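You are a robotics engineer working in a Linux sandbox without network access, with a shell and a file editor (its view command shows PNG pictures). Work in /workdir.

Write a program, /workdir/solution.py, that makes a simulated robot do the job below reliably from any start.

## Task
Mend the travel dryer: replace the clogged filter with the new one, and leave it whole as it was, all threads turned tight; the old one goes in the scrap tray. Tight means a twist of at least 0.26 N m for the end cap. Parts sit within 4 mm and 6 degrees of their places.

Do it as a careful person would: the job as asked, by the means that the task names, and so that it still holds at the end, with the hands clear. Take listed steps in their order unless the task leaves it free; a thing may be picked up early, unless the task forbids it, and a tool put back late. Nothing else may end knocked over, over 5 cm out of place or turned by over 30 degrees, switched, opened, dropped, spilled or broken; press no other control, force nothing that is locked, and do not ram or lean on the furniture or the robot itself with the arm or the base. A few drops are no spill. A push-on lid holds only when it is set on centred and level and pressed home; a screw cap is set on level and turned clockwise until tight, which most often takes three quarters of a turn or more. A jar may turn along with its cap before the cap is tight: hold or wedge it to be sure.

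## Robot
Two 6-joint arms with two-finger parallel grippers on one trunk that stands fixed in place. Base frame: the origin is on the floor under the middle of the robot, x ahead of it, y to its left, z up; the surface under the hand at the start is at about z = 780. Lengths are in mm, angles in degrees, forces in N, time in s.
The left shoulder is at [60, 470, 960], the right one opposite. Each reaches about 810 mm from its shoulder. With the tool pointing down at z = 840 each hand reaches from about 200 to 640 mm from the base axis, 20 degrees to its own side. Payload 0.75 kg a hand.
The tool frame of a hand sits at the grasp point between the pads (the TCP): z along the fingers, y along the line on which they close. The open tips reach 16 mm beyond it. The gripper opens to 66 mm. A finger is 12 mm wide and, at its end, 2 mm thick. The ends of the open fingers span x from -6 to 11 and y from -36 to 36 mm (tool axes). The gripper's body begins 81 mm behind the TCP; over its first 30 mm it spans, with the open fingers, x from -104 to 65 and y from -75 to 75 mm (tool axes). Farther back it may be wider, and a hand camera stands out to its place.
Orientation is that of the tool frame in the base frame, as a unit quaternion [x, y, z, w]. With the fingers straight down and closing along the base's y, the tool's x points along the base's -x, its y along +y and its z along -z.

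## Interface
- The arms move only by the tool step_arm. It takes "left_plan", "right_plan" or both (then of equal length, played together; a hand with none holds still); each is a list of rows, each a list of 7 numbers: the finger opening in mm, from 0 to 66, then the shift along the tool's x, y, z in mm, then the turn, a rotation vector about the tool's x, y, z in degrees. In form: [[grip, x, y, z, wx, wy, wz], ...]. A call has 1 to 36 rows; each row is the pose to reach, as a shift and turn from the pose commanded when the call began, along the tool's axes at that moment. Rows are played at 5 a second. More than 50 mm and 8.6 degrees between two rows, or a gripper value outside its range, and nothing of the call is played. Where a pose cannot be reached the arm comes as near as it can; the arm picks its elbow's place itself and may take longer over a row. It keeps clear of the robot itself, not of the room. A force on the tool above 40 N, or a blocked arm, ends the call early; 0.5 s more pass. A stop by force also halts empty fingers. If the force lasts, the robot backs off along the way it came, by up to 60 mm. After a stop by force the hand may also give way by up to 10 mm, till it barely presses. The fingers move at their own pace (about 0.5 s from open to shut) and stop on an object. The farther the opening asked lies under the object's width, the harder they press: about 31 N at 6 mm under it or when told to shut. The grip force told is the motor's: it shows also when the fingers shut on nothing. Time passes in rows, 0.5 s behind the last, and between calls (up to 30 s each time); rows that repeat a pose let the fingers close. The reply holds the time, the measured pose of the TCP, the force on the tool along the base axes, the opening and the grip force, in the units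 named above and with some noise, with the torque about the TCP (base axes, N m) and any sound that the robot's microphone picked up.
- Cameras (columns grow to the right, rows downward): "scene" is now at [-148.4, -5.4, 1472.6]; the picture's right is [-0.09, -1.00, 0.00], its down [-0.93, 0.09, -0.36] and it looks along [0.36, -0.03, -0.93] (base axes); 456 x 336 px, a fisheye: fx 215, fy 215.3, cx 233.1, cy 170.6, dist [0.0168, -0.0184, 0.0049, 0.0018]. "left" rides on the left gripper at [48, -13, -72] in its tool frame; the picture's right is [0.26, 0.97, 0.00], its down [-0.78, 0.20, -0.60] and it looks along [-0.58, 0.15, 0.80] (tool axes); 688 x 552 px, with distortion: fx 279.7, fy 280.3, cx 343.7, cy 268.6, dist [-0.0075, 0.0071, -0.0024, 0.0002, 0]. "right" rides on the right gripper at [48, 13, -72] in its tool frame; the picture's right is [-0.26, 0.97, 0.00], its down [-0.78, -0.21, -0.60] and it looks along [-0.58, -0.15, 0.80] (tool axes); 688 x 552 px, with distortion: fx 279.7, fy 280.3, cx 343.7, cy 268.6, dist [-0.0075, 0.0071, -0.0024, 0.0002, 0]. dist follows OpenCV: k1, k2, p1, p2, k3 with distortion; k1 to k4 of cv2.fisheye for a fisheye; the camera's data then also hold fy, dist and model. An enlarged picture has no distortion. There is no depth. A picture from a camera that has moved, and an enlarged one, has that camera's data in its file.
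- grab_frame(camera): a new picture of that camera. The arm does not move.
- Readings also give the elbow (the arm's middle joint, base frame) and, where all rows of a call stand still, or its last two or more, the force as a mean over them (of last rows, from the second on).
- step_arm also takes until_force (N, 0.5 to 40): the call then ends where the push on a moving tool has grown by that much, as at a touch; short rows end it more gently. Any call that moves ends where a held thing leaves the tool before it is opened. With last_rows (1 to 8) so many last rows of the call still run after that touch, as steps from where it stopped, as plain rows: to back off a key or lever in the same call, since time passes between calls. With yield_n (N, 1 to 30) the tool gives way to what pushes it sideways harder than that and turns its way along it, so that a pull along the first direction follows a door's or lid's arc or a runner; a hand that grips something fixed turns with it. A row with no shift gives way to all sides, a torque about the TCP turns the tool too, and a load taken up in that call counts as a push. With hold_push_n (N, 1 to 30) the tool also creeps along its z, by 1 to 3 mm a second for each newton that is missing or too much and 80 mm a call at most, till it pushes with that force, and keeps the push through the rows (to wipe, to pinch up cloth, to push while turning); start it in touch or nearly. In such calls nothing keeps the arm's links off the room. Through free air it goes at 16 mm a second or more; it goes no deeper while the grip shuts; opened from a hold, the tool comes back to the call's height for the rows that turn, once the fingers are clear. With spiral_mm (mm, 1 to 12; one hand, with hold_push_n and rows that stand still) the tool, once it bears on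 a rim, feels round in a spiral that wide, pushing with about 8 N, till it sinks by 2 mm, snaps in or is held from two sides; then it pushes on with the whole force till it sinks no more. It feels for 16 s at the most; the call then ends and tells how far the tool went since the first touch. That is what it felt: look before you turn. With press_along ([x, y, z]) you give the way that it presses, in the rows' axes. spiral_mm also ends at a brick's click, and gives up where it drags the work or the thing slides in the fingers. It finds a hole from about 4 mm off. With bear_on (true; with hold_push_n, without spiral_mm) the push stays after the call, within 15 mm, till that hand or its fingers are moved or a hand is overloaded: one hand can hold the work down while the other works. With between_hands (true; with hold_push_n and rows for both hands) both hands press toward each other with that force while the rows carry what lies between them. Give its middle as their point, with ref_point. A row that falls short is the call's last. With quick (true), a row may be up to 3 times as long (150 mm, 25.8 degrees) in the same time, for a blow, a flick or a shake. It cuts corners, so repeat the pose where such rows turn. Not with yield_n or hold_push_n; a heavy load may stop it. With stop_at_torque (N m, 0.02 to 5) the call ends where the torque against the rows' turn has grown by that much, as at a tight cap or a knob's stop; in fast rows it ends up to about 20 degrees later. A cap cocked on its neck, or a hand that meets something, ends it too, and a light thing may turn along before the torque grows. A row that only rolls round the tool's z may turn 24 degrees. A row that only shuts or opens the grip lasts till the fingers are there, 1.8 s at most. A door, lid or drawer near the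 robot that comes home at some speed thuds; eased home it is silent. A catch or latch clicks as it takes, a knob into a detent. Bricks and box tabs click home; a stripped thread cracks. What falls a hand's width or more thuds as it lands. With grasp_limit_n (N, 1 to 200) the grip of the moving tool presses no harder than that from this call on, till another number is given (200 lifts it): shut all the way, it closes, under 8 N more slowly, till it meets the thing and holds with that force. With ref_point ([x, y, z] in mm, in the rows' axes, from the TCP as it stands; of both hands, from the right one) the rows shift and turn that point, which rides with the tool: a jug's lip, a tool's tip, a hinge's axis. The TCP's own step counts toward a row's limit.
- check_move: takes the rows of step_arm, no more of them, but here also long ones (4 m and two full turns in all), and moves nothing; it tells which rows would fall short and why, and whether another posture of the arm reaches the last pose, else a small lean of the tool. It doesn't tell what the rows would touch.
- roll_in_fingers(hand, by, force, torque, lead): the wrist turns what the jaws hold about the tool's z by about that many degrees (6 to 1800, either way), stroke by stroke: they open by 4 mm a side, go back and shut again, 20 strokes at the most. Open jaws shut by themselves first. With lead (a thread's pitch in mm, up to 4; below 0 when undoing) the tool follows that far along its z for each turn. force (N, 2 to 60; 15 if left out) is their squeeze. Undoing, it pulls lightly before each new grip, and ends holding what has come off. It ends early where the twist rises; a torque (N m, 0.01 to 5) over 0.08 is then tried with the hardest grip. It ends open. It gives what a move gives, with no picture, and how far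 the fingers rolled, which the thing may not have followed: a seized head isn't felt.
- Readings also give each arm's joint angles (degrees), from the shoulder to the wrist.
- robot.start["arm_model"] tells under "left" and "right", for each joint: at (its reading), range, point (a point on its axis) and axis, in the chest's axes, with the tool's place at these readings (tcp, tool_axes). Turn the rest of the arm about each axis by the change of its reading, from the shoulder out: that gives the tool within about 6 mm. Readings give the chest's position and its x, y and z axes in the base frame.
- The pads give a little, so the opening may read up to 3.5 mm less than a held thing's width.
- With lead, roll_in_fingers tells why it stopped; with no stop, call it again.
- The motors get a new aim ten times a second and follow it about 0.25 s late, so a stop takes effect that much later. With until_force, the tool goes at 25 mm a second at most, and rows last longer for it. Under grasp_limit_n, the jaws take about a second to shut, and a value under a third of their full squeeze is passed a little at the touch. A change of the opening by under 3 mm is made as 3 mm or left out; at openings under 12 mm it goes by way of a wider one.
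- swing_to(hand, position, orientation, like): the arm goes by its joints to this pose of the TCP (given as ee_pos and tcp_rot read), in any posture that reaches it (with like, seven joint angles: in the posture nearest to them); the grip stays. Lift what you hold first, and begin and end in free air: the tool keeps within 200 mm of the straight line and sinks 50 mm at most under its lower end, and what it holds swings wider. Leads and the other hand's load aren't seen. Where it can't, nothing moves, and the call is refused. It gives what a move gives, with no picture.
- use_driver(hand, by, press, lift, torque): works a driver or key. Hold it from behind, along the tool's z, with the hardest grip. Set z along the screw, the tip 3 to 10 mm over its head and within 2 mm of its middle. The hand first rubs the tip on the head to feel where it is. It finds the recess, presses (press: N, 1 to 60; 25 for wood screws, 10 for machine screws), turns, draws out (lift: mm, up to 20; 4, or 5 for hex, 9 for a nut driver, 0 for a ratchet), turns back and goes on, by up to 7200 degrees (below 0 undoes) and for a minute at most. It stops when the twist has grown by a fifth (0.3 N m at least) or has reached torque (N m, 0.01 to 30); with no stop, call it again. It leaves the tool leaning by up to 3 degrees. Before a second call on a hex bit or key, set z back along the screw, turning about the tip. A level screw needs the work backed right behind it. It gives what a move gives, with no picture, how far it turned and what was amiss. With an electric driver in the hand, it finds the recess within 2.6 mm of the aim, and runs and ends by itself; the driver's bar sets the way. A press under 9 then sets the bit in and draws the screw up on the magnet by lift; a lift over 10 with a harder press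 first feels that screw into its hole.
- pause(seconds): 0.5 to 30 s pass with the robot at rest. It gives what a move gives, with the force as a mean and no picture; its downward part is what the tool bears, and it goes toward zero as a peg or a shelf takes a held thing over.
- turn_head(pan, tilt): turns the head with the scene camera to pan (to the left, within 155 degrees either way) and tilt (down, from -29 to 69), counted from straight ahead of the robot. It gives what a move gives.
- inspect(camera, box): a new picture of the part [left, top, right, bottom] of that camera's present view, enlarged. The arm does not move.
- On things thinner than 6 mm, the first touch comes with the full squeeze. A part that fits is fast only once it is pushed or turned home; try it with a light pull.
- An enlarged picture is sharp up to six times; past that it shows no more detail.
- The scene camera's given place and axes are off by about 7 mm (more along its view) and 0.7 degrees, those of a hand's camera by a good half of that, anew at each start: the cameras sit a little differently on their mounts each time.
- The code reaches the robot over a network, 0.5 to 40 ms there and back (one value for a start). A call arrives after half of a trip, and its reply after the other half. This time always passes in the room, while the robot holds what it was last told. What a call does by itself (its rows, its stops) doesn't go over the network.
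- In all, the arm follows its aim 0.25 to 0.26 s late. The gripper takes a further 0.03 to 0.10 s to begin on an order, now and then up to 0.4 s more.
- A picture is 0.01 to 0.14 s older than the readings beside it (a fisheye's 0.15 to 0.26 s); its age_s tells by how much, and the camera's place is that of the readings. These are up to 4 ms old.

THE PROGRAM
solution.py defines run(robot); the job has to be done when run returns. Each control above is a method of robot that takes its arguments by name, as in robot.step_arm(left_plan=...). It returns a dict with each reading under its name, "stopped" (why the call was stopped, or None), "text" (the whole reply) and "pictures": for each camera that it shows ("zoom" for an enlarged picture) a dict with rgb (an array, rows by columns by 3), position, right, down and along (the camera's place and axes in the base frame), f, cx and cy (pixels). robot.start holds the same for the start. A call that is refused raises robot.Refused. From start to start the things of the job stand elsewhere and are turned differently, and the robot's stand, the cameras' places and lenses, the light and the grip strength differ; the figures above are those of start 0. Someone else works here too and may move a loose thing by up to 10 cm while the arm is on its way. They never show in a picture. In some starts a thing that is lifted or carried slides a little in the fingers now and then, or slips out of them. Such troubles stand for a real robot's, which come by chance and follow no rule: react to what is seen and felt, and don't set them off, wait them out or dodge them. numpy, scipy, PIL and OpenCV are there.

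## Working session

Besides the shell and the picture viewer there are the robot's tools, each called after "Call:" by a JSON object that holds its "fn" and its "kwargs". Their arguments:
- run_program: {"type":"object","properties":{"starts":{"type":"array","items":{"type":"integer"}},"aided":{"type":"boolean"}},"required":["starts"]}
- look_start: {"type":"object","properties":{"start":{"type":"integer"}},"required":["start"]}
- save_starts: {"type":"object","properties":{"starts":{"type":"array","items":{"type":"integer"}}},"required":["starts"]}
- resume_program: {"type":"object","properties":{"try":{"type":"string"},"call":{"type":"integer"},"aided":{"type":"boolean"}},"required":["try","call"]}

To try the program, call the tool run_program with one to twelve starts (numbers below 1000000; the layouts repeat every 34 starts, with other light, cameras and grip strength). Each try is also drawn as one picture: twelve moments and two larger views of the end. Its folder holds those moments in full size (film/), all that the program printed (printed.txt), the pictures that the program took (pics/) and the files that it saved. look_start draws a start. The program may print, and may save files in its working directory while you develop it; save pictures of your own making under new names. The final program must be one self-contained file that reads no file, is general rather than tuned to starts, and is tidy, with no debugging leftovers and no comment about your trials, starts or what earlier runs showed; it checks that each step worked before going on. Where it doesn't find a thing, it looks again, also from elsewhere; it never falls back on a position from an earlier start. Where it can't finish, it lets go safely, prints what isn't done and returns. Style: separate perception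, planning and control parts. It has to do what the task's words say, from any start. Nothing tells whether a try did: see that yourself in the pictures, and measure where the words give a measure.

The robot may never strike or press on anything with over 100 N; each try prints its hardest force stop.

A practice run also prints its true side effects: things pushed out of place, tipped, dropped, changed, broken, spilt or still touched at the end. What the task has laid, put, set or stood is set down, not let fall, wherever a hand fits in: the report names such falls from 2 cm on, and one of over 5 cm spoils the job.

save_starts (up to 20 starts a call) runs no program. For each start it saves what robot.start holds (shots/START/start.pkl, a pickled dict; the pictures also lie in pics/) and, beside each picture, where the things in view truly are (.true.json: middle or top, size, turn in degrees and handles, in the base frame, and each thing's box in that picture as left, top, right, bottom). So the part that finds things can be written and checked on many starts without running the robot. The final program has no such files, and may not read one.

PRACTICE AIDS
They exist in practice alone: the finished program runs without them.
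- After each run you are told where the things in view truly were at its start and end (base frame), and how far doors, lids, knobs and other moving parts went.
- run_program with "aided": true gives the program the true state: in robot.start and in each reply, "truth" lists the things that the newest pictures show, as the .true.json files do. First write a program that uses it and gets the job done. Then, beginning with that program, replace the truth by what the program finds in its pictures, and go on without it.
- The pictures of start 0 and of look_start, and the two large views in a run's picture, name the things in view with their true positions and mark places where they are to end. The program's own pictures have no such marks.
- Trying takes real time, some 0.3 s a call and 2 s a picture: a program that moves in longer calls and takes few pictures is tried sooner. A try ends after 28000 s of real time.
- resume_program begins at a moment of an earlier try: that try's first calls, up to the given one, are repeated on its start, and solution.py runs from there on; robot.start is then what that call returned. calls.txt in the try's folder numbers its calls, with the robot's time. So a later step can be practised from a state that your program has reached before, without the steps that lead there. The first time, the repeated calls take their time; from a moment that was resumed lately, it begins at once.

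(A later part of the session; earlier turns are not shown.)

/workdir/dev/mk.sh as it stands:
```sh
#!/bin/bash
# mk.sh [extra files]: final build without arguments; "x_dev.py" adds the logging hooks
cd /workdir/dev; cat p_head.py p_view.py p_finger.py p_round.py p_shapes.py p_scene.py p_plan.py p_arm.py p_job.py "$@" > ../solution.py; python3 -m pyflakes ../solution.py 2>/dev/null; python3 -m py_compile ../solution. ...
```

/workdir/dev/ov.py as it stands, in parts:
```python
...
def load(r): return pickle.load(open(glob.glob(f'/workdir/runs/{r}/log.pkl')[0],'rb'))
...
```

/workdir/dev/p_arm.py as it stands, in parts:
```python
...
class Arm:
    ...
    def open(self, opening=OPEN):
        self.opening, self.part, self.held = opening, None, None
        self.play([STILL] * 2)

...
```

```bash
cd /workdir; python3 dev/sum.py '041_*'; grep -h "stays " runs/041_*/dev.txt | awk '{printf "%s ", $3}'
```

```text
041_start171 l0/155 l12/60 on: (0.4,-0.1) (0.6,-0.6) (0.2,29.3) Mz 0.46 F9@ 57 q: sear0.84 size0.55 on0.63 drye0.55 cap0.62 held0.58 drye0.29 part0.70 off? T tt 1
041_start173 r20/55 r16/60 on: (0.4,-0.1) (0.5,-0.6) (0.5,29.8) Mz 0.5 F10@216 q: sear0.83 size0.53 on0.60 drye0.54 cap0.67 held0.66 drye0.27 part0.70 off? T tt 1
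041_start174 l12/60 l12/60 on: (0.2,0.1) (1.5,-0.5) (0.1,29.4) Mz 0.44 F10@ 38 q: sear0.74 size0.59 on0.59 drye0.54 cap0.65 held0.56 drye0.28 part0.59 off? T tt 1
041_start176 l0/155 l0/155 on: (0.9,-0.2) (1.2,-0.6) (0.1,29.7) Mz 0.55 F7@352 q: sear0.86 size0.53 on0.68 drye0.43 cap0.70 held0.66 drye0.32 part0.70 off? T tt 1
041_start177 l0/155 l0/155 on: (0.3,-0.1) (0.3,-0.6) (0.2,29.6) Mz 0.46 F9@ 56 q: sear0.80 size0.63 on0.63 drye0.49 cap0.68 held0.56 drye0.34 part0.68 off? T tt 1
041_start180 l12/60 l12/60 on: (0.4,0.) (0.5,-0.6) (0.2,29.4) Mz 0.44 F10@ 91 q: sear0.83 size0.58 on0.63 drye0.58 cap0.68 held0.61 drye0.20 part0.67 off? T tt 1
041_start185 l0/155 l0/155 on: (0.7,-0.1) (1.,-0.6) (0.4,30.6) Mz 0.42 F7@ 50 q: sear0.78 size0.67 on0.68 drye0.53 cap0.68 held0.65 drye0.30 part0.68 off? T tt 1
041_start186 l0/155 l0/155 on: (0.3,-0.1) (0.8,-0.5) (0.1,29.6) Mz 0.42 F9@ 41 q: sear0.82 size0.55 on0.67 drye0.43 cap0.69 held0.67 drye0.29 part0.65 off? T tt 1
041_start187 l0/155 l0/155 on: (0.8,-0.1) (1.,-0.6) (0.2,30.3) Mz 0.48 F7@321 q: sear0.71 size0.60 on0.64 drye0.43 cap0.66 held0.62 drye0.33 part0.01 off? T tt 1
      229 RAISED take Trouble("the mesh cover isn't where it was") cap[288,357,788]/-73/0 cov[446,186,792]/-67/0 old[314,-207,795]/-128/0 new[320,61,931]/-78/0 dry[313,0,872]/-96/0
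041_start189 l12/60 l12/60 on: (0.3,0.9) (0.9,-0.2) (0.3,29.2) Mz 0.51 F10@344 q: sear0.79 size0.63 on0.61 drye0.59 cap0.68 held0.60 drye0.21 part0.70 off? T tt 1
      397 ! left hand out of reach, approached as far as the arm can: row 1 (row 1: the arm can't take that pose from this posture; shor
041_start194 l12/60 l12/60 on: (0.5,-0.) (1.3,-0.4) (0.2,30.3) Mz 0.47 F10@ 44 q: sear0.72 size0.58 on0.65 drye0.50 cap0.66 held0.64 drye0.08 part0.02 off? T tt 1
      171 ! stopped in row 2 (right hand): the held thing left the tool
      261 RAISED take Trouble("the mesh cover isn't where it was") cap[366,383,788]/-94/0 cov[554,200,792]/-124/0 old[411,-131,795]/169/0 new[456,79,931]/-98/0 dry[406,46,872]/-147/0
041_start201 l12/60 l12/60 on: (0.5,-0.1) (1.5,-0.5) (0.1,29.9) Mz 0.47 F9@180 q: sear0.84 size0.50 on0.61 drye0.46 cap0.63 held0.60 drye0.18 part0.68 off? T tt 1
dryer_stays dryer_stays 0.12 dryer_stays dryer_stays 0.15 dryer_stays dryer_stays 0.12 dryer_stays dryer_stays 0.20 dryer_stays dryer_stays 0.18 dryer_stays dryer_stays 0.25 dryer_stays dryer_stays 0.22 dryer_stays dryer_stays 0.16 dryer_stays dryer_stays 0.13 dryer_stays dryer_stays 0.27 dryer_stays dryer_stays 0.37 dryer_stays dryer_stays 0.20 
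```

View /workdir/runs/041_start194/film.png

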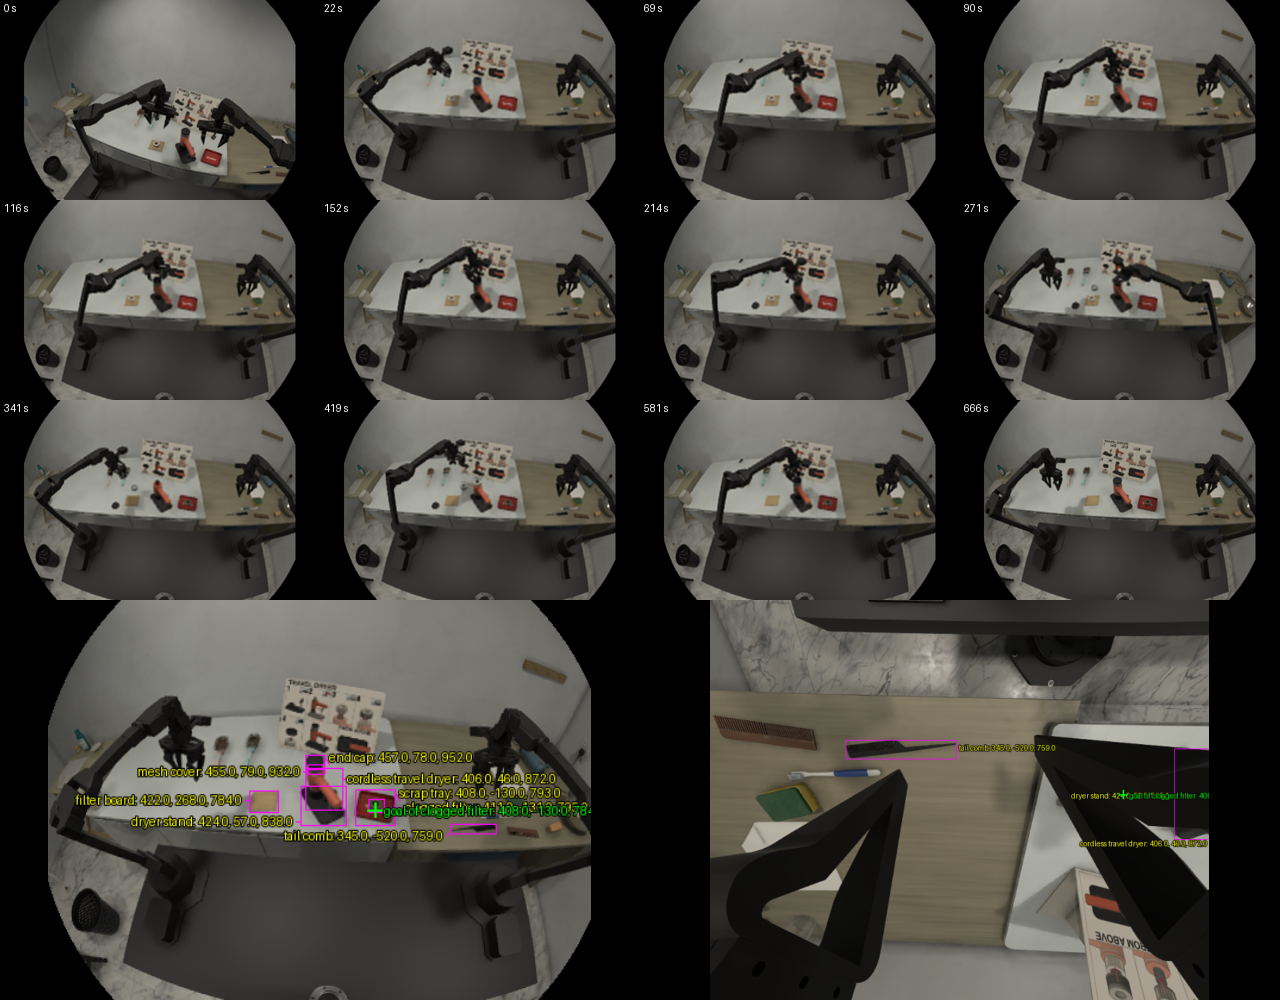

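```bash
cd /workdir; awk '$1>=160 && $1<=180' runs/041_start194/dev.txt | cut -c1-260; echo; awk '$1>=392' runs/041_start189/dev.txt | cut -c1-300; echo; grep -A14 "> scrap_filter" runs/041_start201/dev.txt | tail -3;  awk '/> scrap_filter/,/> fit/' runs/041_start201/dev.txt | cut -c1-230 | tail -14
```

```text
161   creep True err [-0.7  0.4 -1. ] 0.5 r t269 [449.7  80.  964.1] F [2.7, 4.6, 0.5] M [-0.09, 0.13, -0.02] w 65.9 0.0 sw0
162   #31 see_dryer q0.64 [453.4  84.6 918.8] d [-0.3  0.3 -0.4] tilt [-0.1  0.2] tool [24.3 -0.5 38.7] [ 0.1 39.8]
162   #31 see_on q0.77 [453.7  84.2 918.9] d [ 0.3 -0.4  0.1] tilt [-0.1  0.2] tool [24.4 -1.  38.5] [ 0.1 39.8]
170   creep True err [ 0.1 -1.3 -3. ] 0.1 r t277 [450.5  78.2 937.8] F [-1.7, -4.0, -0.4] M [0.15, -0.03, 0.03] w 65.9 0.1 sw0
171    ! stopped in row 2 (right hand): the held thing left the tool; the commanded pose is now the measured one
171   grip 15.0 r t279 [449.3  79.7 938.1] F [0.0, -0.4, 3.3] M [0.01, -0.01, 0.02] w 44.5 12.5 sw-0 cap[366,383,788]/-94/0 cov[5
171   > lift right

392    spin -1.5 l t579 [425.2  51.4 960.3] F [-0.2, -1.4, 0.1] M [0.12, 0.01, 0.07] w 55.4 29.0 sw9 
392   screwed 1094 slant 0.3
393    spin -1.5 l t580 [425.9  51.6 960.3] F [1.4, -2.2, 0.2] M [0.27, -0.06, 0.31] w 55.5 29.1 sw9 
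393   screwed 1094 slant 0.1
394    spin -1.5 l t580 [425.8  51.8 960.5] F [-1.8, 3.2, 0.0] M [-0.02, -0.11, 0.38] w 55.4 29.3 sw8 
394   screwed 1095 slant 0.3
395    spin -1.5 l t581 [427.1  51.2 960.4] F [-0.1, 1.0, -0.1] M [0.01, -0.22, 0.41] w 55.4 28.4 sw7 
395   screwed 1096 slant 0.2
396    spin -1.5 l t582 [427.1  51.2 960.4] F [2.1, -4.6, -0.7] M [0.09, 0.02, 0.51] w 55.2 28.6 sw6 
396   screwed 1097 slant 0.2
396  < tighten True 
397  ! left hand out of reach, approached as far as the arm can: row 1 (row 1: the arm can't take that pose from this posture; short by 0.0 mm and 3.0 degrees)
402  #67 sizeup_dryer q0.67 [427.7  53.3 919.7] d [ 2.3  1.9 -0.3] tilt [-0. -0.] tool [-28.4   3.5 109.4] [-0.  12.1]
402  tilt [ 0.  -0.9  0. ]
402  #67 see_on q0.79 [427.6  53.5 943.8] d [-0.1  0.1 24.1] tilt [0.1 0.1] tool [-33.4   3.5  85.8] [ 0.  12.3]
402 < screw_on  cap[423,48,952]/-92/0 cov[424,47,932]/-116/0 old[383,-188,795]/-82/0 new[424,48,931]/-94/0 dry[398,-7,872]/-115/0

182    #31 see_held q0.96 [459.2  87.2 998.4] d [0.1 0.1 0.3] tilt [ 0.7 -0.5] tool [ 7.  -0.  18.4] [ 0.4 40. ]
182   < lift  cap[336,346,788]/-72/0 cov[320,105,792]/-140/0 old[458,89,1010]/-116/1 new[340,222,799]/-89/0 dry[430,35,872]/-117/0
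182  < take right 
182    #31 see_held q0.96 [459.2  87.2 998.4] d [0.1 0.1 0.3] tilt [ 0.7 -0.5] tool [ 7.  -0.  18.4] [ 0.4 40. ]
182   < lift  cap[336,346,788]/-72/0 cov[320,105,792]/-140/0 old[458,89,1010]/-116/1 new[340,222,799]/-89/0 dry[430,35,872]/-117/0
182  < take right 
182  > hover right [ 352.9 -179.3  784. ]
185   #32 see_held q0.96 [ 355.5 -177.1  834.5] d [-0.  0.  0.] tilt [ 1.  -0.8] tool [ 7.  -0.  18.4] [ 0.3 39.9]
185  < hover Stance(side='right', lean=39.99387462341123, swivel=-30) 
186  #33 follow_tray [ 352.9 -179.3  784. ] [ 343.9 -185.3  784. ]
186  > set_down right Stance(side='right', lean=39.99387462341123, swivel=-30) [ 343.9 -185.3  784. ]
189    ! stopped in row 9 (right hand): the force on the tool changed by as much as was asked; the commanded pose now lies on the row's line, as far along as the tool got
190    ! stopped in row 3 (right hand): the force on the tool changed by as much as was asked; the commanded pose now lies on the row's line, as far along as the tool got
190   touch_down 50.0 4.0 r t294 [ 339.6 -185.3  801.9] F [1.1, 1.3, 3.1] M [0.06, 0.07, -0.01] w 43.7 15.2 sw-31 
194   #34 see_part q0.92 [ 342.8 -181.3  782. ] d [-3.   2.  -1.4] tilt [-1.3  1.2] tool [33.4  4.8 54.1] [ 1.  40.6]
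194  < set_down  cap[336,346,788]/-72/0 cov[320,105,792]/-140/0 old[343,-175,795]/-155/0 new[340,222,799]/-89/0 dry[430,35,872]/-117/0
194 > fit new filter
```

```bash
cd /workdir; grep -il -E "crack|thud|click|sound|heard" runs/0[23]*/dev.txt runs/04*/dev.txt | wc -l; grep -ih -E "crack|thud|click|sound|heard" runs/03[7-9]*/dev.txt runs/04*/dev.txt | cut -c1-160 | sort | uniq -c | sort -rn | head; ls *.png dev/*.png /tmp/*.png 2>/dev/null | head -40; ls runs/041_start187 runs/041_start187/pics | head -30
```

```text
5
/tmp/v.png
runs/041_start187:
calls.txt
dev.txt
film
film.png
log.pkl
pics
printed.txt
solution.py

runs/041_start187/pics:
000_left.json
000_left.png
000_right.json
000_right.png
000_scene.json
000_scene.png
008_scene.json
008_scene.png
009_zoom.json
009_zoom.png
010_zoom.json
010_zoom.png
011_zoom.json
011_zoom.png
012_left.json
012_left.png
013_right.json
013_right.png
017_zoom.json
```

```bash
cd /workdir; grep -iH -E "crack|thud|click|sound|heard" runs/0[23]*/dev.txt | cut -c1-220; python3 - <<'E'
import pickle, numpy as np
from PIL import Image
L=pickle.load(open('runs/041_start187/log.pkl','rb'))
print(len(L), [(i,e['cam'],e['pic']['rgb'].shape) for i,e in enumerate(L)][:8])
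a=Image.fromarray(L[2]['pic']['rgb']); a=a.resize((a.width*2,a.height*2),Image.LANCZOS); a.save('/tmp/v.png'); print(a.size)
E
```

```text
runs/025_start0/dev.txt:291   ! heard: thud
runs/026_start5/dev.txt: 74    ! heard: thud stopped in row 6 (left hand): the held thing left the tool; the commanded pose is now the measured one
runs/027_start15/dev.txt:173   ! heard: thud stopped in row 6 (left hand): the held thing left the tool; the commanded pose is now the measured one
runs/028_start17/dev.txt:319   ! heard: thud stopped in row 7 (left hand): the held thing left the tool; the commanded pose is now the measured one
runs/028_start23/dev.txt:285   ! heard: thud stopped in row 7 (left hand): the held thing left the tool; the commanded pose is now the measured one
runs/028_start23/dev.txt:320   ! heard: thud stopped in row 8 (left hand): the held thing left the tool; the commanded pose is now the measured one
67 [(0, 'scene', (336, 456, 3)), (1, 'scene', (456, 456, 3)), (2, 'scene', (456, 456, 3)), (3, 'scene', (456, 456, 3)), (4, 'left', (552, 688, 3)), (5, 'right', (552, 688, 3)), (6, 'left', (548, 688, 3)), (7, 'left', (548, 688, 3))]
(912, 912)
```

View /tmp/v.png

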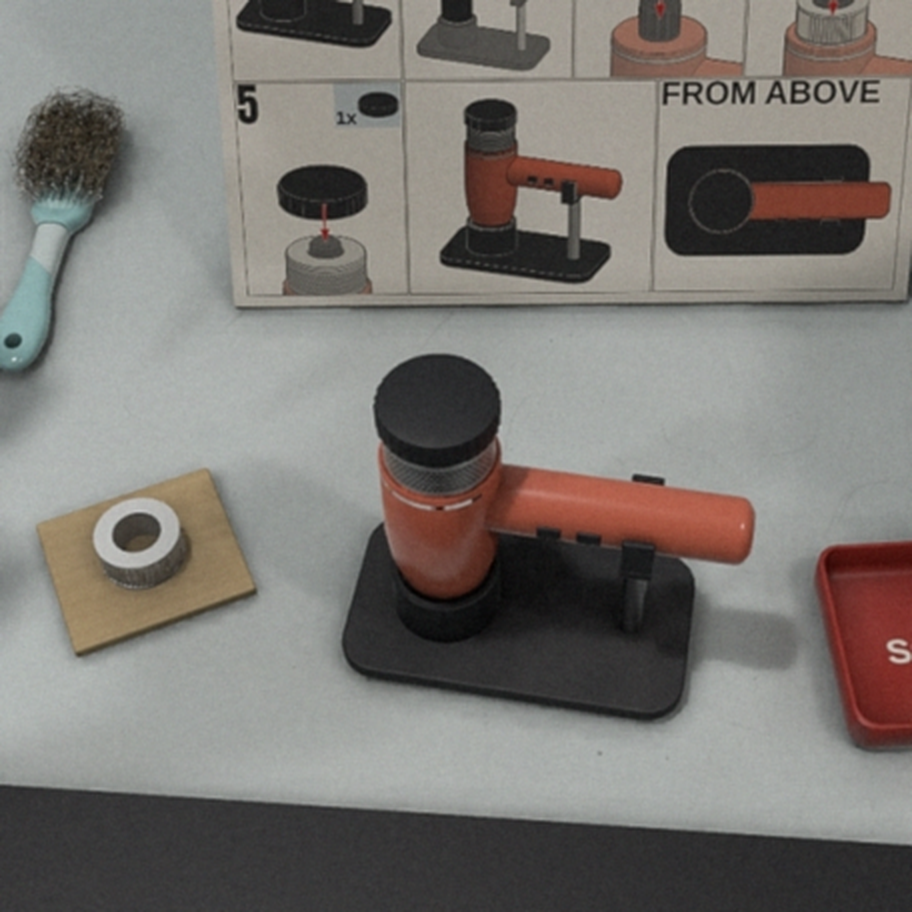

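```bash
cd /workdir; dev/mk.sh; cat dev/p_view.py dev/p_finger.py dev/p_round.py
```

```text
# ======================================================================================================================
# Perception: cameras and edges
# ======================================================================================================================

class View:
    """A picture with its camera model, placed in the base frame or in a tool frame."""

    def __init__(self, picture, position=None, axes=None):
        self.rgb = np.asarray(picture["rgb"], np.float32)
        self.position = np.array(picture["position"] if position is None else position, float)
        self.axes = picture_axes(picture) if axes is None else axes
        self.focal = np.array([picture["f"], picture.get("fy", picture["f"])], float)
        self.centre = np.array([picture["cx"], picture["cy"]], float)
        self.dist = picture.get("dist")
        self.fisheye = picture.get("model") == "fisheye"
        self.size = np.array(self.rgb.shape[1::-1])
        self.blockers = []
        self.smooth = cv2.GaussianBlur(self.rgb, (0, 0), 0.8)
        self.grey = self.smooth.mean(axis=2)
        self.red = self.smooth[..., 0] - self.smooth[..., 1]

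    def project(self, points):
        local = (np.asarray(points, float) - self.position) @ self.axes.T
        xy, depth = local[..., :2], local[..., 2:]
        radius = np.maximum(np.linalg.norm(xy, axis=-1, keepdims=True), 1e-9)
        if self.fisheye:
            theta = np.arctan2(radius, depth)
            xy = xy / radius * theta * np.polyval([*self.dist[::-1], 1], theta ** 2)
        else:
            xy = xy / np.maximum(depth, 1.0)
            if self.dist is not None:
                k1, k2, p1, p2 = self.dist[:4]
                x, y = xy[..., :1], xy[..., 1:]
                r2 = np.minimum(x * x + y * y, 4.0)
                xy = xy * (1 + k1 * r2 + k2 * r2 * r2) + np.concatenate(
                    [2 * p1 * x * y + p2 * (r2 + 2 * x * x), p1 * (r2 + 2 * y * y) + 2 * p2 * x * y], -1)
        return self.centre + self.focal * xy

    def rays(self, pixels):
        """Unit directions through pixels."""
        xy = ((np.asarray(pixels, float) - self.centre) / self.focal).reshape(-1, 1, 2)
        if self.dist is not None:
            undistort = cv2.fisheye.undistortPoints if self.fisheye else cv2.undistortPoints
            xy = undistort(xy, np.eye(3), np.asarray(self.dist, float))
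        rays = np.column_stack([xy.reshape(-1, 2), np.ones(len(xy))]) @ self.axes
        return (rays / np.linalg.norm(rays, axis=1, keepdims=True)).reshape(np.shape(pixels)[:-1] + (3,))

    def contains(self, pixels, margin=3):
        return np.all((pixels > margin) & (pixels < self.size - 1 - margin), axis=-1)

    def shows(self, points):
        """Which points lie in the picture with nothing known in front of them."""
        seen = self.contains(self.project(points))
        for blocker in self.blockers:
            seen &= ~blocker.hides(points, self)
        return seen

    def normals(self, points, tangents, outwards):
        """Pixels of edge points, and the edges' unit normals there, pointing to the outward side."""
        pixels = self.project(points)
        along = self.project(points + 0.05 * tangents) - pixels
        normals = np.column_stack([-along[:, 1], along[:, 0]])
        normals /= np.maximum(np.linalg.norm(normals, axis=1, keepdims=True), 1e-9)
        side = np.sum(normals * (self.project(points + 0.05 * outwards) - pixels), axis=1)
        return pixels, normals * np.where(side < 0, -1.0, 1.0)[:, None]

    def jacobian(self, points, normals, pivot):
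        """How far the points move along the normals (pixels) per mm of shift and per degree about the pivot."""
        pixels = self.project(points)
        shift = np.column_stack([np.sum((self.project(points + step) - pixels) * normals, axis=1) * 100
                                 for step in np.eye(3) * 0.01])
        return np.hstack([shift, np.cross(points - pivot, shift) * np.pi / 180])


def picture_axes(picture):
    return Rotation.from_matrix([picture["right"], picture["down"], picture["along"]]).as_matrix()


def sample(image, pixels):
    """Bilinear values of an image at an array of pixels."""
    grid = np.asarray(pixels, np.float32).reshape(len(pixels), -1, 2)
    values = cv2.remap(image, grid, None, cv2.INTER_LINEAR, borderMode=cv2.BORDER_REPLICATE)
    return values.reshape(np.shape(pixels)[:-1] + image.shape[2:])


# What changes across an edge, seen from inside outward.
ANY, DARK_INSIDE, RED_INSIDE, RED_OUTSIDE = range(4)


def edge_response(cue, grey_step, red_step):
    signed = (cue == DARK_INSIDE) * grey_step + (1.0 * (cue == RED_OUTSIDE) - (cue == RED_INSIDE)) * red_step
    return signed + (cue == ANY) * np.sqrt(grey_step ** 2 + 0.5 * red_step ** 2)


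def find_edges(view, pixels, normals, cues, reach):
    """Offset along each normal to the best matching edge within reach, and that edge's contrast."""
    offsets = np.arange(-reach - 2.0, reach + 2.01, 0.5)
    tangents = np.column_stack([-normals[:, 1], normals[:, 0]])
    grid = (pixels[:, None, None] + offsets[None, :, None, None] * normals[:, None, None]
            + np.array([-2.0, -1.0, 0.0, 1.0, 2.0])[None, None, :, None] * tangents[:, None, None])
    grey, red = (sample(image, grid).mean(axis=2) for image in (view.grey, view.red))
    response = edge_response(cues[:, None], grey[:, 4:] - grey[:, :-4], red[:, 4:] - red[:, :-4])
    offsets, level = offsets[2:-2], grey[:, 2:-2] + 25
    middle = response[:, 1:-1]
    peak = (middle >= response[:, :-2]) & (middle > response[:, 2:])
    merit = np.sqrt(np.clip(middle / level[:, 1:-1], 0, 0.4)) * np.exp(-0.5 * (offsets[1:-1] / reach) ** 2) * peak
    rows, best = np.arange(len(pixels)), merit.argmax(axis=1) + 1
    before, at, after = (response[rows, best + k] for k in (-1, 0, 1))
    fraction = np.clip(0.5 * (after - before) / np.maximum(2 * at - before - after, 1e-6), -0.5, 0.5)
    contrast = np.where(merit.max(axis=1) > 0, at / level[rows, best], 0.0)
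    return offsets[best] + 0.5 * fraction, contrast


def robust_step(jacobian, offsets, weights, scale, prior_weight, prior_pull):
    """Gauss-Newton step that discounts offsets beyond the scale, with a diagonal prior."""
    step = np.zeros(jacobian.shape[1])
    for _ in range(4):
        w = weights / (1 + ((offsets - jacobian @ step) / scale) ** 2) ** 2 / max(scale, 1.0) ** 2
        step = np.linalg.solve(jacobian.T @ (jacobian * w[:, None]) + np.diag(prior_weight),
                               jacobian.T @ (w * offsets) + prior_weight * prior_pull)
    return step


# Outline of the finger on the tool's +y side, with y counted from its pad: start, end, outward direction.
FINGER_EDGES = [((8.89, 3.17, 14.92), (16.64, 19.02, -22.74), (1, 0, 0)),
                ((9.62, -0.06, 15.92), (-0.91, -0.06, 15.96), (0, -1, 0.3)),
                ((-0.91, -0.06, 15.96), (-22.23, 5.88, -42.74), (-1, -1, 0))]
FINGER_HULL = np.array([[11, -0.5, 17], [-2, -0.5, 17], [11, 4, 17], [-2, 4, 17],
                        [21, 0, -40], [21, 32, -40], [-24, 4, -45], [-24, 25, -45]], float)


def finger_points(local, opening, side):
    return (np.asarray(local, float) + [0, opening / 2, 0]) * [1, side, 1]


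def finger_outline(opening):
    points, tangents, outwards = [], [], []
    for side in (-1, 1):
        for (start, end, outward), fractions in zip(FINGER_EDGES, (
                np.linspace(0.04, 0.9, 24), np.linspace(0.2, 0.85, 10), np.linspace(0.04, 0.9, 24))):
            start, end = finger_points(start, opening, side), finger_points(end, opening, side)
            points.append(start + np.outer(fractions, end - start))
            tangents.append(np.tile(unit(end - start), (len(fractions), 1)))
            outwards.append(np.tile(np.multiply(outward, [1, side, 1]), (len(fractions), 1)))
    return np.vstack(points), np.vstack(tangents), np.vstack(outwards)


def calibrate_mount(view, opening):
    """Move a tool-frame view till the open fingers' outline fits. Returns the share of it that was matched."""
    points, tangents, outwards = finger_outline(opening)
    given_position, given_axes = view.position.copy(), view.axes.copy()
    normals = view.normals(points, tangents, outwards)[1]
    shade = cv2.GaussianBlur(np.log(view.grey + 10), (0, 0), view.focal[0] / 140)
    across, along = np.arange(-9, 9.1, 1.0), np.arange(-14, 14.1, 3.5)
    shifts = np.stack(np.meshgrid(across, across, along), -1).reshape(-1, 3) @ view.axes
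    pixels = view.project(points[None] - shifts[:, None])
    gap = normals * view.focal[0] / 95
    contrast = np.clip(sample(shade, pixels + gap) - sample(shade, pixels - gap), -0.3, 0.6)
    view.position = given_position + shifts[np.argmax((contrast * view.contains(pixels)).sum(axis=1))]
    cues = np.full(len(points), DARK_INSIDE)
    for reach in (10, 8, 6, 4, 3, 2, 2):
        pixels, normals = view.normals(points, tangents, outwards)
        offsets, contrast = find_edges(view, pixels, normals, cues, reach)
        seen = view.contains(pixels) & (contrast > 0.08)
        pull = np.r_[given_position - view.position, turn_vector(given_axes.T @ view.axes)]
        step = robust_step(-view.jacobian(points, normals, view.position), offsets, seen * 1.0, reach / 3,
                           np.array([0.02, 0.02, 0.02, 1.5, 1.5, 1.5]), pull)
        view.position = view.position + step[:3]
        view.axes = view.axes @ turn(step[3:]).T
    return float(np.mean((seen & (np.abs(offsets) < 1.0))[view.contains(pixels)]))


class Fingers:
    """A hand's fingers, as something that hides things from its camera."""

    def __init__(self, tcp, axes, opening):
        self.tcp, self.axes, self.opening = tcp, axes, opening

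    def hides(self, points, view):
        pixels = view.project(points)
        hidden = np.zeros(len(points), bool)
        for side in (-1, 1):
            corners = view.project(self.tcp + finger_points(FINGER_HULL, self.opening, side) @ self.axes.T)
            hull = cv2.convexHull(corners.astype(np.float32))
            for i in np.flatnonzero(side * (points - self.tcp) @ self.axes[:, 1] > self.opening / 2 - 1.0):
                hidden[i] |= cv2.pointPolygonTest(hull, tuple(map(float, pixels[i])), True) > -4
        return hidden


# ======================================================================================================================
# Perception: fitting round things
# ======================================================================================================================

class Shape:
    """A body of revolution about z.

    rims: circles (radius, z, cue); walls: conical outlines (r0, z0, r1, z1, cue);
    solids: tubes (bore radius, r0, z0, r1, z1) that hide what lies behind them.
    """

    def __init__(self, rims=(), walls=(), solids=()):
        self.rims, self.walls, self.solids = list(rims), list(walls), list(solids)

    def raised(self, dz):
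        return Shape([(r, z + dz, cue) for r, z, cue in self.rims],
                     [(r0, z0 + dz, r1, z1 + dz, cue) for r0, z0, r1, z1, cue in self.walls],
                     [(bore, r0, z0 + dz, r1, z1 + dz) for bore, r0, z0, r1, z1 in self.solids])

    def __add__(self, other):
        return Shape(self.rims + other.rims, self.walls + other.walls, self.solids + other.solids)

    def hides(self, points, eye):
        """Which lines of sight from the eye to the points (own frame) cross a solid."""
        sight = eye - points
        rise = np.where(np.abs(sight[:, 2]) < 1e-6, 1e-6, sight[:, 2])
        nearest = -np.sum(points[:, :2] * sight[:, :2], axis=1) / np.maximum(np.sum(sight[:, :2] ** 2, axis=1), 1e-9)
        hidden = np.zeros(len(points), bool)
        for bore, r0, z0, r1, z1 in self.solids:
            ends = np.clip([(z0 + 0.05 - points[:, 2]) / rise, (z1 - 0.05 - points[:, 2]) / rise], 0, 1)
            first, last = ends.min(axis=0), ends.max(axis=0)
            probes = points + np.array([first, last, np.clip(nearest, first, last)])[..., None] * sight
            radii = np.hypot(probes[..., 0], probes[..., 1])
            inside = radii < np.interp(probes[..., 2], [z0, z1], [r0, r1]) - 0.05
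            hidden |= (last > first) & inside.any(axis=0) & (radii.max(axis=0) > bore + 0.05)
        return hidden

    def outline(self, eye):
        """Edge points seen from the eye (own frame), with tangents, outward directions and cues."""
        bearing, distance = np.arctan2(eye[1], eye[0]), max(np.hypot(eye[0], eye[1]), 1e-6)
        pieces = []
        for radius, z, cue in self.rims:
            phi = bearing + np.linspace(0, 2 * np.pi, int(radius * 2.5) + 12, endpoint=False)
            radial = np.column_stack([np.cos(phi), np.sin(phi), 0 * phi])
            pieces.append((radial * radius + UP * z, np.cross(UP, radial), radial, cue))
        for r0, z0, r1, z1, cue in self.walls:
            t = np.tile(np.linspace(0.15, 0.85, int(abs(z1 - z0) / 2.5) + 1), 2)
            radius, z, slope = r0 + t * (r1 - r0), z0 + t * (z1 - z0), (r1 - r0) / (z1 - z0)
            cosine = (radius + slope * (eye[2] - z)) / distance
            phi = bearing + np.arccos(np.clip(cosine, -1, 1)) * np.repeat([-1, 1], len(t) // 2)
            radial = np.column_stack([np.cos(phi), np.sin(phi), 0 * phi])
            keep = np.abs(cosine) < 0.95
            pieces.append(((radial * radius[:, None] + np.outer(z, UP))[keep], (radial * slope + UP)[keep],
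                           radial[keep], cue))
        points, tangents, outwards = (np.vstack([piece[k] for piece in pieces]) for k in range(3))
        cues = np.concatenate([np.full(len(piece[0]), piece[3]) for piece in pieces])
        seen = ~self.hides(points, eye)
        return points[seen], tangents[seen], outwards[seen], cues[seen]


class Placed:
    """A shape at a place: its origin, its axis, and how well a picture bore it out (0 to 1)."""

    def __init__(self, shape, origin, axis, quality=0.0):
        self.shape, self.origin, self.axis = shape, np.array(origin, float), unit(axis)
        self.quality = quality

    def at(self, height):
        return self.origin + height * self.axis

    def moved(self, shift, axes):
        return Placed(self.shape, shift + axes @ self.origin, axes @ self.axis, self.quality)

    def relative_to(self, tcp, axes):
        return self.moved(-axes.T @ tcp, axes.T)

    def hides(self, points, view):
        frame = frame_about(self.axis)
        return self.shape.hides((points - self.origin) @ frame, (view.position - self.origin) @ frame)

    def edges(self, view):
        frame = frame_about(self.axis)
        points, tangents, outwards, cues = self.shape.outline((view.position - self.origin) @ frame)
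        points = points @ frame.T + self.origin
        pixels, normals = view.normals(points, tangents @ frame.T, outwards @ frame.T)
        keep = view.shows(points)
        return points[keep], pixels[keep], normals[keep], cues[keep]


# How far edges are sought in the rounds of a fit, in pixels.
COARSE, FINE = (9, 7, 5, 4, 3, 2, 2), (6, 4, 3, 2, 2)


def best_fit(fits):
    return max(fits, key=lambda fit: fit.quality)


def clarity(contrast):
    return np.clip((contrast - 0.02) / 0.06, 0, 1)


def agreement(offsets, contrast):
    return float(np.mean(clarity(contrast) * np.exp(-0.5 * (offsets / 0.9) ** 2)))


def beyond_chance(view, fit):
    """A fit's quality, less what an outline beside it gets: hair and print have edges everywhere."""
    _, pixels, normals, cues = fit.edges(view)
    if len(pixels) == 0:
        return 0.0
    return fit.quality - np.mean([agreement(*find_edges(view, pixels + aside * normals, normals, cues, 2))
                                  for aside in (-9, -5, 5, 9)])


def refine(view, start, guess, leeway, reaches):
    """Pull a placed shape onto the picture's edges.

    The leeway (sideways and in height in mm, tilt in degrees) is how far it may lie from the guess.
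    """
    fit = Placed(start.shape, start.origin, start.axis)
    stiffness = 30 / np.repeat(leeway, (2, 1, 3)) ** 2
    for reach in reaches:
        points, pixels, normals, cues = fit.edges(view)
        if len(points) < 20:
            return Placed(fit.shape, guess.origin, guess.axis)
        offsets, contrast = find_edges(view, pixels, normals, cues, reach)
        fit.quality = agreement(offsets, contrast)
        pull = np.r_[guess.origin - fit.origin, swing(fit.axis, guess.axis)]
        jacobian = view.jacobian(points, normals, fit.origin)
        step = robust_step(jacobian, offsets, clarity(contrast), reach / 2, stiffness, pull)
        fit.origin, fit.axis = fit.origin + step[:3], turn(step[3:]) @ fit.axis
    shift = fit.origin - guess.origin
    off = np.linalg.norm(shift[:2]), abs(shift[2]), angle_between(fit.axis, guess.axis)
    return fit if np.all(np.subtract(off, leeway) < 1) else Placed(fit.shape, guess.origin, guess.axis)


def likely_places(view, guess, radius, depth, count):
    """The placings within radius (across the picture) and depth (along the sight) whose outline meets most edges."""
    sight = guess.origin - view.position
    distance = np.linalg.norm(sight)
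    shrink = max(1.0, 0.8 * view.focal[0] / distance)
    shifts = np.arange(-int(radius), int(radius) + 1.0)
    grey, red = (cv2.GaussianBlur(cv2.resize(image, None, fx=1 / shrink, fy=1 / shrink, interpolation=cv2.INTER_AREA),
                                  (0, 0), 0.8) for image in (view.grey, view.red))
    slopes = np.pad([cv2.Sobel(image, cv2.CV_32F, *order) / 4 / (grey + 25)
                     for image in (grey, red) for order in ((1, 0), (0, 1))], ((0, 0), (1, 1), (1, 1)))
    found = []
    for further in np.linspace(-depth, depth, 2 * int(depth / distance / 0.045) + 3):
        trial = Placed(guess.shape, guess.origin + sight / distance * further, guess.axis)
        points, pixels, normals, cues = trial.edges(view)
        scales = view.focal[0] / ((points - view.position) @ view.axes[2])
        score = np.zeros((len(shifts), len(shifts)), np.float32)
        for pixel, scale, (nx, ny), cue in zip(pixels, scales, normals, cues):
            columns, rows = ((pixel[:, None] + scale * shifts + 0.5) / shrink + 1).astype(int)
            gx, gy, rx, ry = slopes.take(rows, axis=1, mode="clip").take(columns, axis=2, mode="clip")
            across = edge_response(cue, gx * nx + gy * ny, rx * nx + ry * ny)
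            score += np.clip(across - 0.5 * np.abs(gx * ny - gy * nx), -0.03, 0.12)
        score = cv2.GaussianBlur(score, (0, 0), 0.7) / max(len(pixels), 30)
        peaks = np.argwhere(score == cv2.dilate(score, np.ones((7, 7))))
        for row, column in peaks[np.argsort(-score[tuple(peaks.T)])[:count]]:
            origin = trial.origin + shifts[[column, row]] @ view.axes[:2]
            found.append((score[row, column], Placed(guess.shape, origin, guess.axis)))
    return [placed for _, placed in sorted(found, key=lambda item: -item[0])[:count]]


def locate(view, guess, leeway, count=5):
    """Best fit of a shape within a leeway of a guess."""
    def best_from(starts, reaches):
        return best_fit(refine(view, start, guess, leeway, reaches) for start in starts)

    likely = likely_places(view, guess, leeway[0] + leeway[1] / 2, leeway[1] + leeway[0] / 4, count)
    best = best_from([guess] + likely, COARSE)
    sight = unit(best.origin - view.position)
    up = unit(best.axis - sight * (best.axis @ sight))
    for _ in range(3):
        # Rims that lie close together are easily mistaken for each other, so try the neighbouring places too.
        before = best.quality
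        nudges = [0 * up, 2 * up, -2 * up, 4 * sight + up, 4 * sight - up, -4 * sight + up, -4 * sight - up]
        near = best_from([Placed(best.shape, best.origin + nudge, best.axis) for nudge in nudges], FINE)
        best = best_fit([near, best])
        if best.quality < before + 0.03:
            break
    return best
```

```bash
cd /workdir; cat dev/p_shapes.py dev/p_scene.py; awk 'length>120' solution.py | wc -l; grep -n -i -E "truth|open\(['\"]|pickle|debug|start [0-9]|trial" solution.py
```

```text
# ======================================================================================================================
# Perception: the dryer and its parts
# ======================================================================================================================

# The dryer's shapes count z from the top of its body, the loose parts' from their undersides.
BODY = Shape(rims=[(28.4, -0.5, RED_INSIDE), (28.9, -4.1, RED_INSIDE), (29.1, -6.5, RED_OUTSIDE),
                   (22.3, -92.3, RED_INSIDE)],
             walls=[(28.8, -50, 28.8, -8, RED_INSIDE), (28.1, -65, 29.0, -53, RED_INSIDE),
                    (26.0, -80, 28.3, -65, RED_INSIDE)],
             solids=[(0, 28.3, -50, 28.3, -0.6), (0, 27.8, -65, 28.4, -50), (0, 25.7, -80, 27.8, -65),
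                     (0, 22.2, -92.3, 25.7, -80)])
SPIGOT = Shape(rims=[(12.3, 0, RED_OUTSIDE)], walls=[(12.6, 1, 12.6, 20, RED_OUTSIDE)], solids=[(0, 12.1, 0, 12.1, 21)])
THREAD = Shape(rims=[(8.95, 31.5, ANY), (10.4, 29.4, ANY)],
               solids=[(0, 9.9, 21, 9.9, 29.4), (0, 9.9, 29.4, 8.85, 31.5)])
FILTER_SHAPE = Shape(rims=[(22.85, 21.3, ANY), (13.1, 21.3, ANY), (22.95, 0, ANY), (13.05, 0, ANY)],
                     walls=[(23.05, 1, 23.05, 21, ANY)], solids=[(13.2, 22.75, 0, 22.75, 21.3)])
COVER_SHAPE = Shape(rims=[(25.55, 24.1, ANY), (12.0, 24.1, ANY), (12.0, 22.1, ANY), (26.4, 0, ANY)],
                    walls=[(26.45, 1, 26.45, 21, ANY)],
                    solids=[(12.1, 25.45, 22.1, 25.45, 24.1), (24, 26.2, 0, 26.2, 22.1)])
CAP_SHAPE = Shape(rims=[(27.4, 13.9, ANY), (28.6, 1.3, DARK_INSIDE)], walls=[(28.65, 1.5, 28.65, 12, DARK_INSIDE)],
                  solids=[(0, 28.4, 1.3, 28.4, 12), (0, 28.4, 12, 27.3, 13.9)])

TABLE = 780.0
BODY_TOP = TABLE + 140
THREAD_TOP, THREAD_LENGTH, PITCH = 31.5, 6.0, 2.0
HANDLE_HEIGHT = TABLE + 105
TRAY_FLOOR, TRAY_DEPTH = TABLE + 4, 22.0
STRAY = 150.0       # how far from its last place a missing part is looked for first
TRAY_SIZE = np.array([130.0, 110.0])
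LEAFLET_WIDTH, LEAFLET_HEIGHT, LEAFLET_DEPTH = 420.0, 265.0, 160.0
TRAY_HUES, DRYER_HUES = (-0.1, 0.115), (0.115, 0.3)


@dataclass(frozen=True)
class Part:
    name: str
    shape: Shape
    width: float        # between the pads
    height: float
    pinch: float        # height at which it is gripped
    seat: float         # of its underside over the body's top, when fitted
    tone: tuple         # least and greatest brightness of its top, the table's being 1
    squeeze: float


CAP = Part("end cap", CAP_SHAPE, 55.7, 14.0, 10.0, 24.0, (0.0, 0.55), 25)
COVER = Part("mesh cover", COVER_SHAPE, 52.2, 24.1, 16.0, 0.0, (0.4, 1.5), 15)
OLD_FILTER = Part("clogged filter", FILTER_SHAPE, 44.5, 21.3, 15.0, 0.0, (0.0, 0.62), 15)
NEW_FILTER = Part("new filter", FILTER_SHAPE, 44.5, 21.3, 15.0, 0.0, (0.62, 2.0), 15)


def dryer_shape(fitted):
    """The dryer with these parts on it, innermost first."""
    shape = BODY + SPIGOT + THREAD
    for part in fitted:
        shape += part.shape.raised(part.seat)
    return shape


def locate_dryer(view, guess, fitted, leeway):
    """Fit the dryer with these parts on it. As they have play on the spigot, they only hide in the last fit."""
    whole = locate(view, Placed(dryer_shape(fitted), guess.origin, guess.axis), leeway)
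    if whole.quality == 0 or not fitted:
        return whole
    core = dryer_shape([part for part in fitted if part is CAP])
    start = Placed(Shape(core.rims, core.walls, whole.shape.solids), whole.origin, whole.axis)
    return best_fit([refine(view, start, guess, leeway, (6, 5, 4, 3, 2, 2)), whole])


def locate_leaning(view, guess, leeway):
    """Fit a tall shape whose tilt is hardly known. Its near end fits at any tilt, so swing it about that end."""
    fit = locate(view, guess, leeway)
    for step in (0.13, 0.065, 0.035):
        axes = [unit(fit.axis + aside) for aside in circle(step, 7)]
        fit = best_fit([fit] + [refine(view, Placed(fit.shape, fit.at(15) - 15 * axis, axis), guess, leeway, COARSE)
                                for axis in axes])
    return fit


def locate_whole_dryer(view, guess, leeway):
    """Fit the dryer, whatever is on it and however the view is tilted."""
    options = [[NEW_FILTER, COVER, CAP][:count] for count in range(4)]
    fits = [locate_leaning(view, Placed(dryer_shape(fitted), guess.origin, guess.axis), leeway) for fitted in options]
    rough = best_fit(fits)
    if rough.quality < 0.4:
        body = Shape(BODY.rims, BODY.walls, dryer_shape([COVER, CAP]).solids)
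        return best_fit([rough, locate_leaning(view, Placed(body, guess.origin, guess.axis), leeway)])
    return locate_dryer(view, rough, options[fits.index(rough)], (6, 6, 4))


def locate_askew(view, guess, radius):
    """Fit a part that may lean by up to 45 degrees, with the least lean that suits the picture."""
    fits = []
    for leans in ([0 * UP], circle(0.32, 7), circle(0.72, 12)):
        fits += [locate(view, Placed(guess.shape, guess.origin, UP + aside), (radius, 15, 12)) for aside in leans]
        if best_fit(fits).quality > 0.6:
            break
    return best_fit(fits)


def identify(view, guess, leeway):
    """Fit a loose part, or another part where that one's shape suits the thing better."""
    fit = locate(view, guess, leeway)
    rivals = [shape for shape in (FILTER_SHAPE, COVER_SHAPE, CAP_SHAPE) if shape is not guess.shape]
    return best_fit([fit] + [locate(view, Placed(shape, fit.origin, UP), (8, *leeway[1:])) for shape in rivals])


def locate_on_dryer(view, dryer, part):
    """Fit a part where it belongs on the dryer; the cap may stand anywhere on its thread."""
    rise, leeway = (THREAD_LENGTH / 2, (4, 6, 7)) if part is CAP else (0, (3, 3, 3))
    return locate(view, Placed(part.shape, dryer.at(part.seat + rise), dryer.axis), leeway)


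# ======================================================================================================================
# Perception: the table from above
# ======================================================================================================================

class TopView:
    """Pictures resampled onto level planes, in colours relative to the table top's."""

    STEP = 2.0

    def __init__(self, views, low, high):
        self.views = views
        self.xy = np.stack(np.meshgrid(*(np.arange(a, b, self.STEP) for a, b in zip(low, high)), indexing="ij"), -1)
        self.white = np.ones(3)
        colours = self.colours(TABLE).reshape(-1, 3)
        colours = colours[(colours.min(axis=1) > 0.7 * colours.max(axis=1))]
        self.white = np.median(colours[colours[:, 1] >= np.percentile(colours[:, 1], 50)], axis=0)

    def colours(self, z):
        points = np.dstack([self.xy, np.full(self.xy.shape[:2], z)])
        total, weight = 0.0, 1e-6
        for view in self.views:
            pixels = view.project(points)
            share = np.clip(np.minimum(pixels, view.size - 1 - pixels).min(axis=-1, keepdims=True), 0, 20)
            total, weight = total + share * sample(view.smooth, pixels), weight + share
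        return (total / weight / self.white).astype(np.float32)

    def painted(self, z, hues):
        """Where the colour is a strong red within these hues (0 is red, 1 yellow)."""
        red, green, blue = np.moveaxis(self.colours(z), -1, 0)
        hue = (green - blue) / np.maximum(red - blue, 0.02)
        return (red - green > 0.16 * (red + green + 0.08)) & (hue > hues[0]) & (hue < hues[1])

    def disc(self, radius):
        span = np.arange(-int(radius / self.STEP), int(radius / self.STEP) + 1) * self.STEP
        return (np.hypot(span[:, None], span) <= radius).astype(np.uint8)

    def mean_within(self, image, radius):
        disc = self.disc(radius)
        return cv2.filter2D(image.astype(np.float32), -1, disc / disc.sum(), borderType=cv2.BORDER_CONSTANT)

    def value(self, image, xy):
        return sample(image.astype(np.float32), ((np.asarray(xy) - self.xy[0, 0]) / self.STEP)[..., ::-1])

    def peaks(self, score, count):
        cells = np.argwhere(score == cv2.dilate(score, self.disc(12)))
        return [self.xy[tuple(cell)] for cell in cells[np.argsort(-score[tuple(cells.T)])[:count]]]

    def best_view(self, point):
        return min(self.views, key=lambda view: np.abs(view.project(point) / view.size - 0.5).max())


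def find_dryer(top, fitted):
    """The dryer's body as a placed shape, or None."""
    layers = [top.mean_within(top.painted(BODY_TOP - depth, DRYER_HUES), 18) for depth in (55, 80, 100)]
    fits = []
    for xy in top.peaks(cv2.GaussianBlur(np.prod(layers, axis=0), (0, 0), 2), 3):
        guess = Placed(dryer_shape(fitted), [*xy, BODY_TOP], UP)
        fits.append(onto_level(top.best_view(guess.origin), guess, 25))
    best = best_fit(fits)
    return best if best.quality > 0.3 else None


def onto_level(view, guess, radius):
    """Fit a far, upright thing, and take its distance from the known height at which it stands."""
    fit = locate(view, guess, (radius + 12, 25, 1), count=3)
    sight = fit.origin - view.position
    fit.origin = view.position + sight * (guess.origin[2] - view.position[2]) / sight[2]
    return fit


def find_handle(top, dryer):
    """Level direction in which the dryer's handle stands out."""
    directions = circle(1, 120)
    along = dryer.origin + directions[:, None] * np.arange(50, 140, 4)[:, None]
    orange = top.value(top.mean_within(top.painted(HANDLE_HEIGHT, DRYER_HUES), 14), along[..., :2])
    return directions[orange.mean(axis=1).argmax()]


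def find_tray(top):
    """Middle of the red tray's floor, or None."""
    red = top.painted(TRAY_FLOOR + TRAY_DEPTH - 6, TRAY_HUES).astype(np.uint8)
    red = cv2.morphologyEx(red, cv2.MORPH_OPEN, top.disc(4))
    count, labels, stats, _ = cv2.connectedComponentsWithStats(cv2.morphologyEx(red, cv2.MORPH_CLOSE, top.disc(12)))
    for label in 1 + np.argsort(-stats[1:, cv2.CC_STAT_AREA])[:3]:
        middle, size, _ = cv2.minAreaRect(top.xy[labels == label].astype(np.float32))
        if np.all(np.abs(np.sort(size)[::-1] - TRAY_SIZE) < 28):
            return np.array([*middle, TRAY_FLOOR])
    return None


def find_leaflet(top, dryer):
    """The two ends of the foot of the leaflet that stands behind the dryer, left one first; None if none is near."""
    colours = top.colours(TABLE)
    grey = colours.mean(axis=2) + 0.01
    warmth = (colours[..., 0] - colours[..., 2]) / grey
    paper = ((grey > 0.45) & (warmth > 0.06) & (warmth < 0.3)).astype(np.float32)
    offsets = level_grid(250, top.STEP)
    best = (0.25, None)
    for angle in range(-36, 37, 2):
        behind, along, _ = np.moveaxis(offsets @ turn(UP * angle), -1, 0)
        sheet = (behind > 0) & (behind < 30) & (np.abs(along) < LEAFLET_WIDTH / 2)
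        beside = ~sheet & (np.abs(behind) < 30) & (np.abs(along) < LEAFLET_WIDTH / 2 + 30)
        score = cv2.filter2D(paper, -1, (1.0 * sheet - beside) / sheet.sum(), borderType=cv2.BORDER_REPLICATE)
        score *= top.xy[..., 0] > dryer[0] + 40
        if score.max() > best[0]:
            middle = np.append(top.xy.reshape(-1, 2)[score.argmax()], TABLE)
            best = score.max(), middle + np.outer([1, -1], turn(UP * angle)[:, 1] * LEAFLET_WIDTH / 2)
    return best[1]


def ring_score(top, part):
    """How well the edges round each place follow the circles of the part's top."""
    shade = np.log(top.colours(TABLE + part.height + 4) + 0.15)
    gx, gy = (cv2.Sobel(shade, cv2.CV_32F, *order) / 8 for order in ((0, 1), (1, 0)))
    strength = (gx * gx + gy * gy).sum(axis=2) + 0.03 ** 2
    fields = (gx * gx - gy * gy).sum(axis=2) / strength, 2 * (gx * gy).sum(axis=2) / strength
    x, y, _ = np.moveaxis(level_grid(34, top.STEP), -1, 0)
    radii = [radius for radius, z, _ in part.shape.rims if z > part.height - 1]
    rings = sum(np.exp(-0.5 * ((np.hypot(x, y) - radius) / 1.3) ** 2) for radius in radii)
    angle = 2 * np.arctan2(y, x)
    waves = np.cos(angle), np.sin(angle)
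    return sum(cv2.filter2D(field, -1, rings * wave / rings.sum()) for field, wave in zip(fields, waves))


def find_parts(top, part, near=None):
    """Things that look like the part, standing upright on or just over the table; the nearest and most alike first."""
    tone = top.colours(TABLE + part.height + 4).mean(axis=2)
    score = ring_score(top, part)
    places = top.peaks(score, 8)
    if near is not None:
        within = np.linalg.norm(top.xy - near[:2], axis=-1) < STRAY
        places = top.peaks(score * within, 4) + [xy for xy in places if level_distance(xy, near[:2]) > STRAY]
    fits = [onto_level(top.best_view([*xy, TABLE]), Placed(part.shape, [*xy, TABLE + 4], UP), 6) for xy in places
            if part.tone[0] <= np.median(top.value(tone, xy + circle(18, 16)[:, :2])) <= part.tone[1]]
    return sorted((fit for fit in fits if fit.quality > 0.3),
                  key=lambda fit: (near is not None and level_distance(fit.origin, near) > STRAY, -fit.quality))


def follow_tray(view, guess):
    """Middle of the tray's floor from a near view that shows only a part of it, or None."""
    offsets = level_grid(135, 3)
    points = guess + offsets + TRAY_DEPTH * UP
    seen = view.shows(points.reshape(-1, 3)).reshape(points.shape[:2])
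    red, green, _ = np.moveaxis(sample(view.smooth, view.project(points)), -1, 0)
    painted = seen & (red - green > 0.16 * (red + green) + 10)
    if not painted.any():
        return None
    table = seen & ~painted & (green > 0.6 * np.median(red[painted]))
    squares = [np.abs(offsets @ turn(UP * angle)).max(axis=-1) < TRAY_SIZE.mean() / 2 for angle in range(0, 90, 3)]
    score = np.max([cv2.filter2D(1.0 * painted - table, -1, 1.0 * square, borderType=cv2.BORDER_CONSTANT)
                    for square in squares], axis=0) / squares[0].sum()
    score = cv2.GaussianBlur(score, (0, 0), 2) - 0.0008 * np.linalg.norm(offsets, axis=-1)
    offset = offsets.reshape(-1, 3)[score.argmax()]
    return guess + offset if np.linalg.norm(offset) < 45 and score.max() > 0.2 else None


def free_room(top):
    """For each place, the distance to the nearest spot that isn't seen to be bare table."""
    colours = cv2.GaussianBlur(top.colours(TABLE), (0, 0), 0.8)
    grey = colours.mean(axis=2)
    shade = np.log(colours + 0.05)
    edge = np.hypot(cv2.Sobel(shade, cv2.CV_32F, 1, 0), cv2.Sobel(shade, cv2.CV_32F, 0, 1)).max(axis=2) / 8
    bare = (grey > 0.5) & (np.ptp(colours, axis=2) < 0.12 * grey) & (edge < 0.06)
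    return cv2.distanceTransform(np.pad(bare, 1).astype(np.uint8), cv2.DIST_L2, 5)[1:-1, 1:-1] * top.STEP
0
409:        trial = Placed(guess.shape, guess.origin + sight / distance * further, guess.axis)
410:        points, pixels, normals, cues = trial.edges(view)
421:            origin = trial.origin + shifts[[column, row]] @ view.axes[:2]
1175:TIGHT = 0.40                            # N m as read, for at least 0.26 in truth
```

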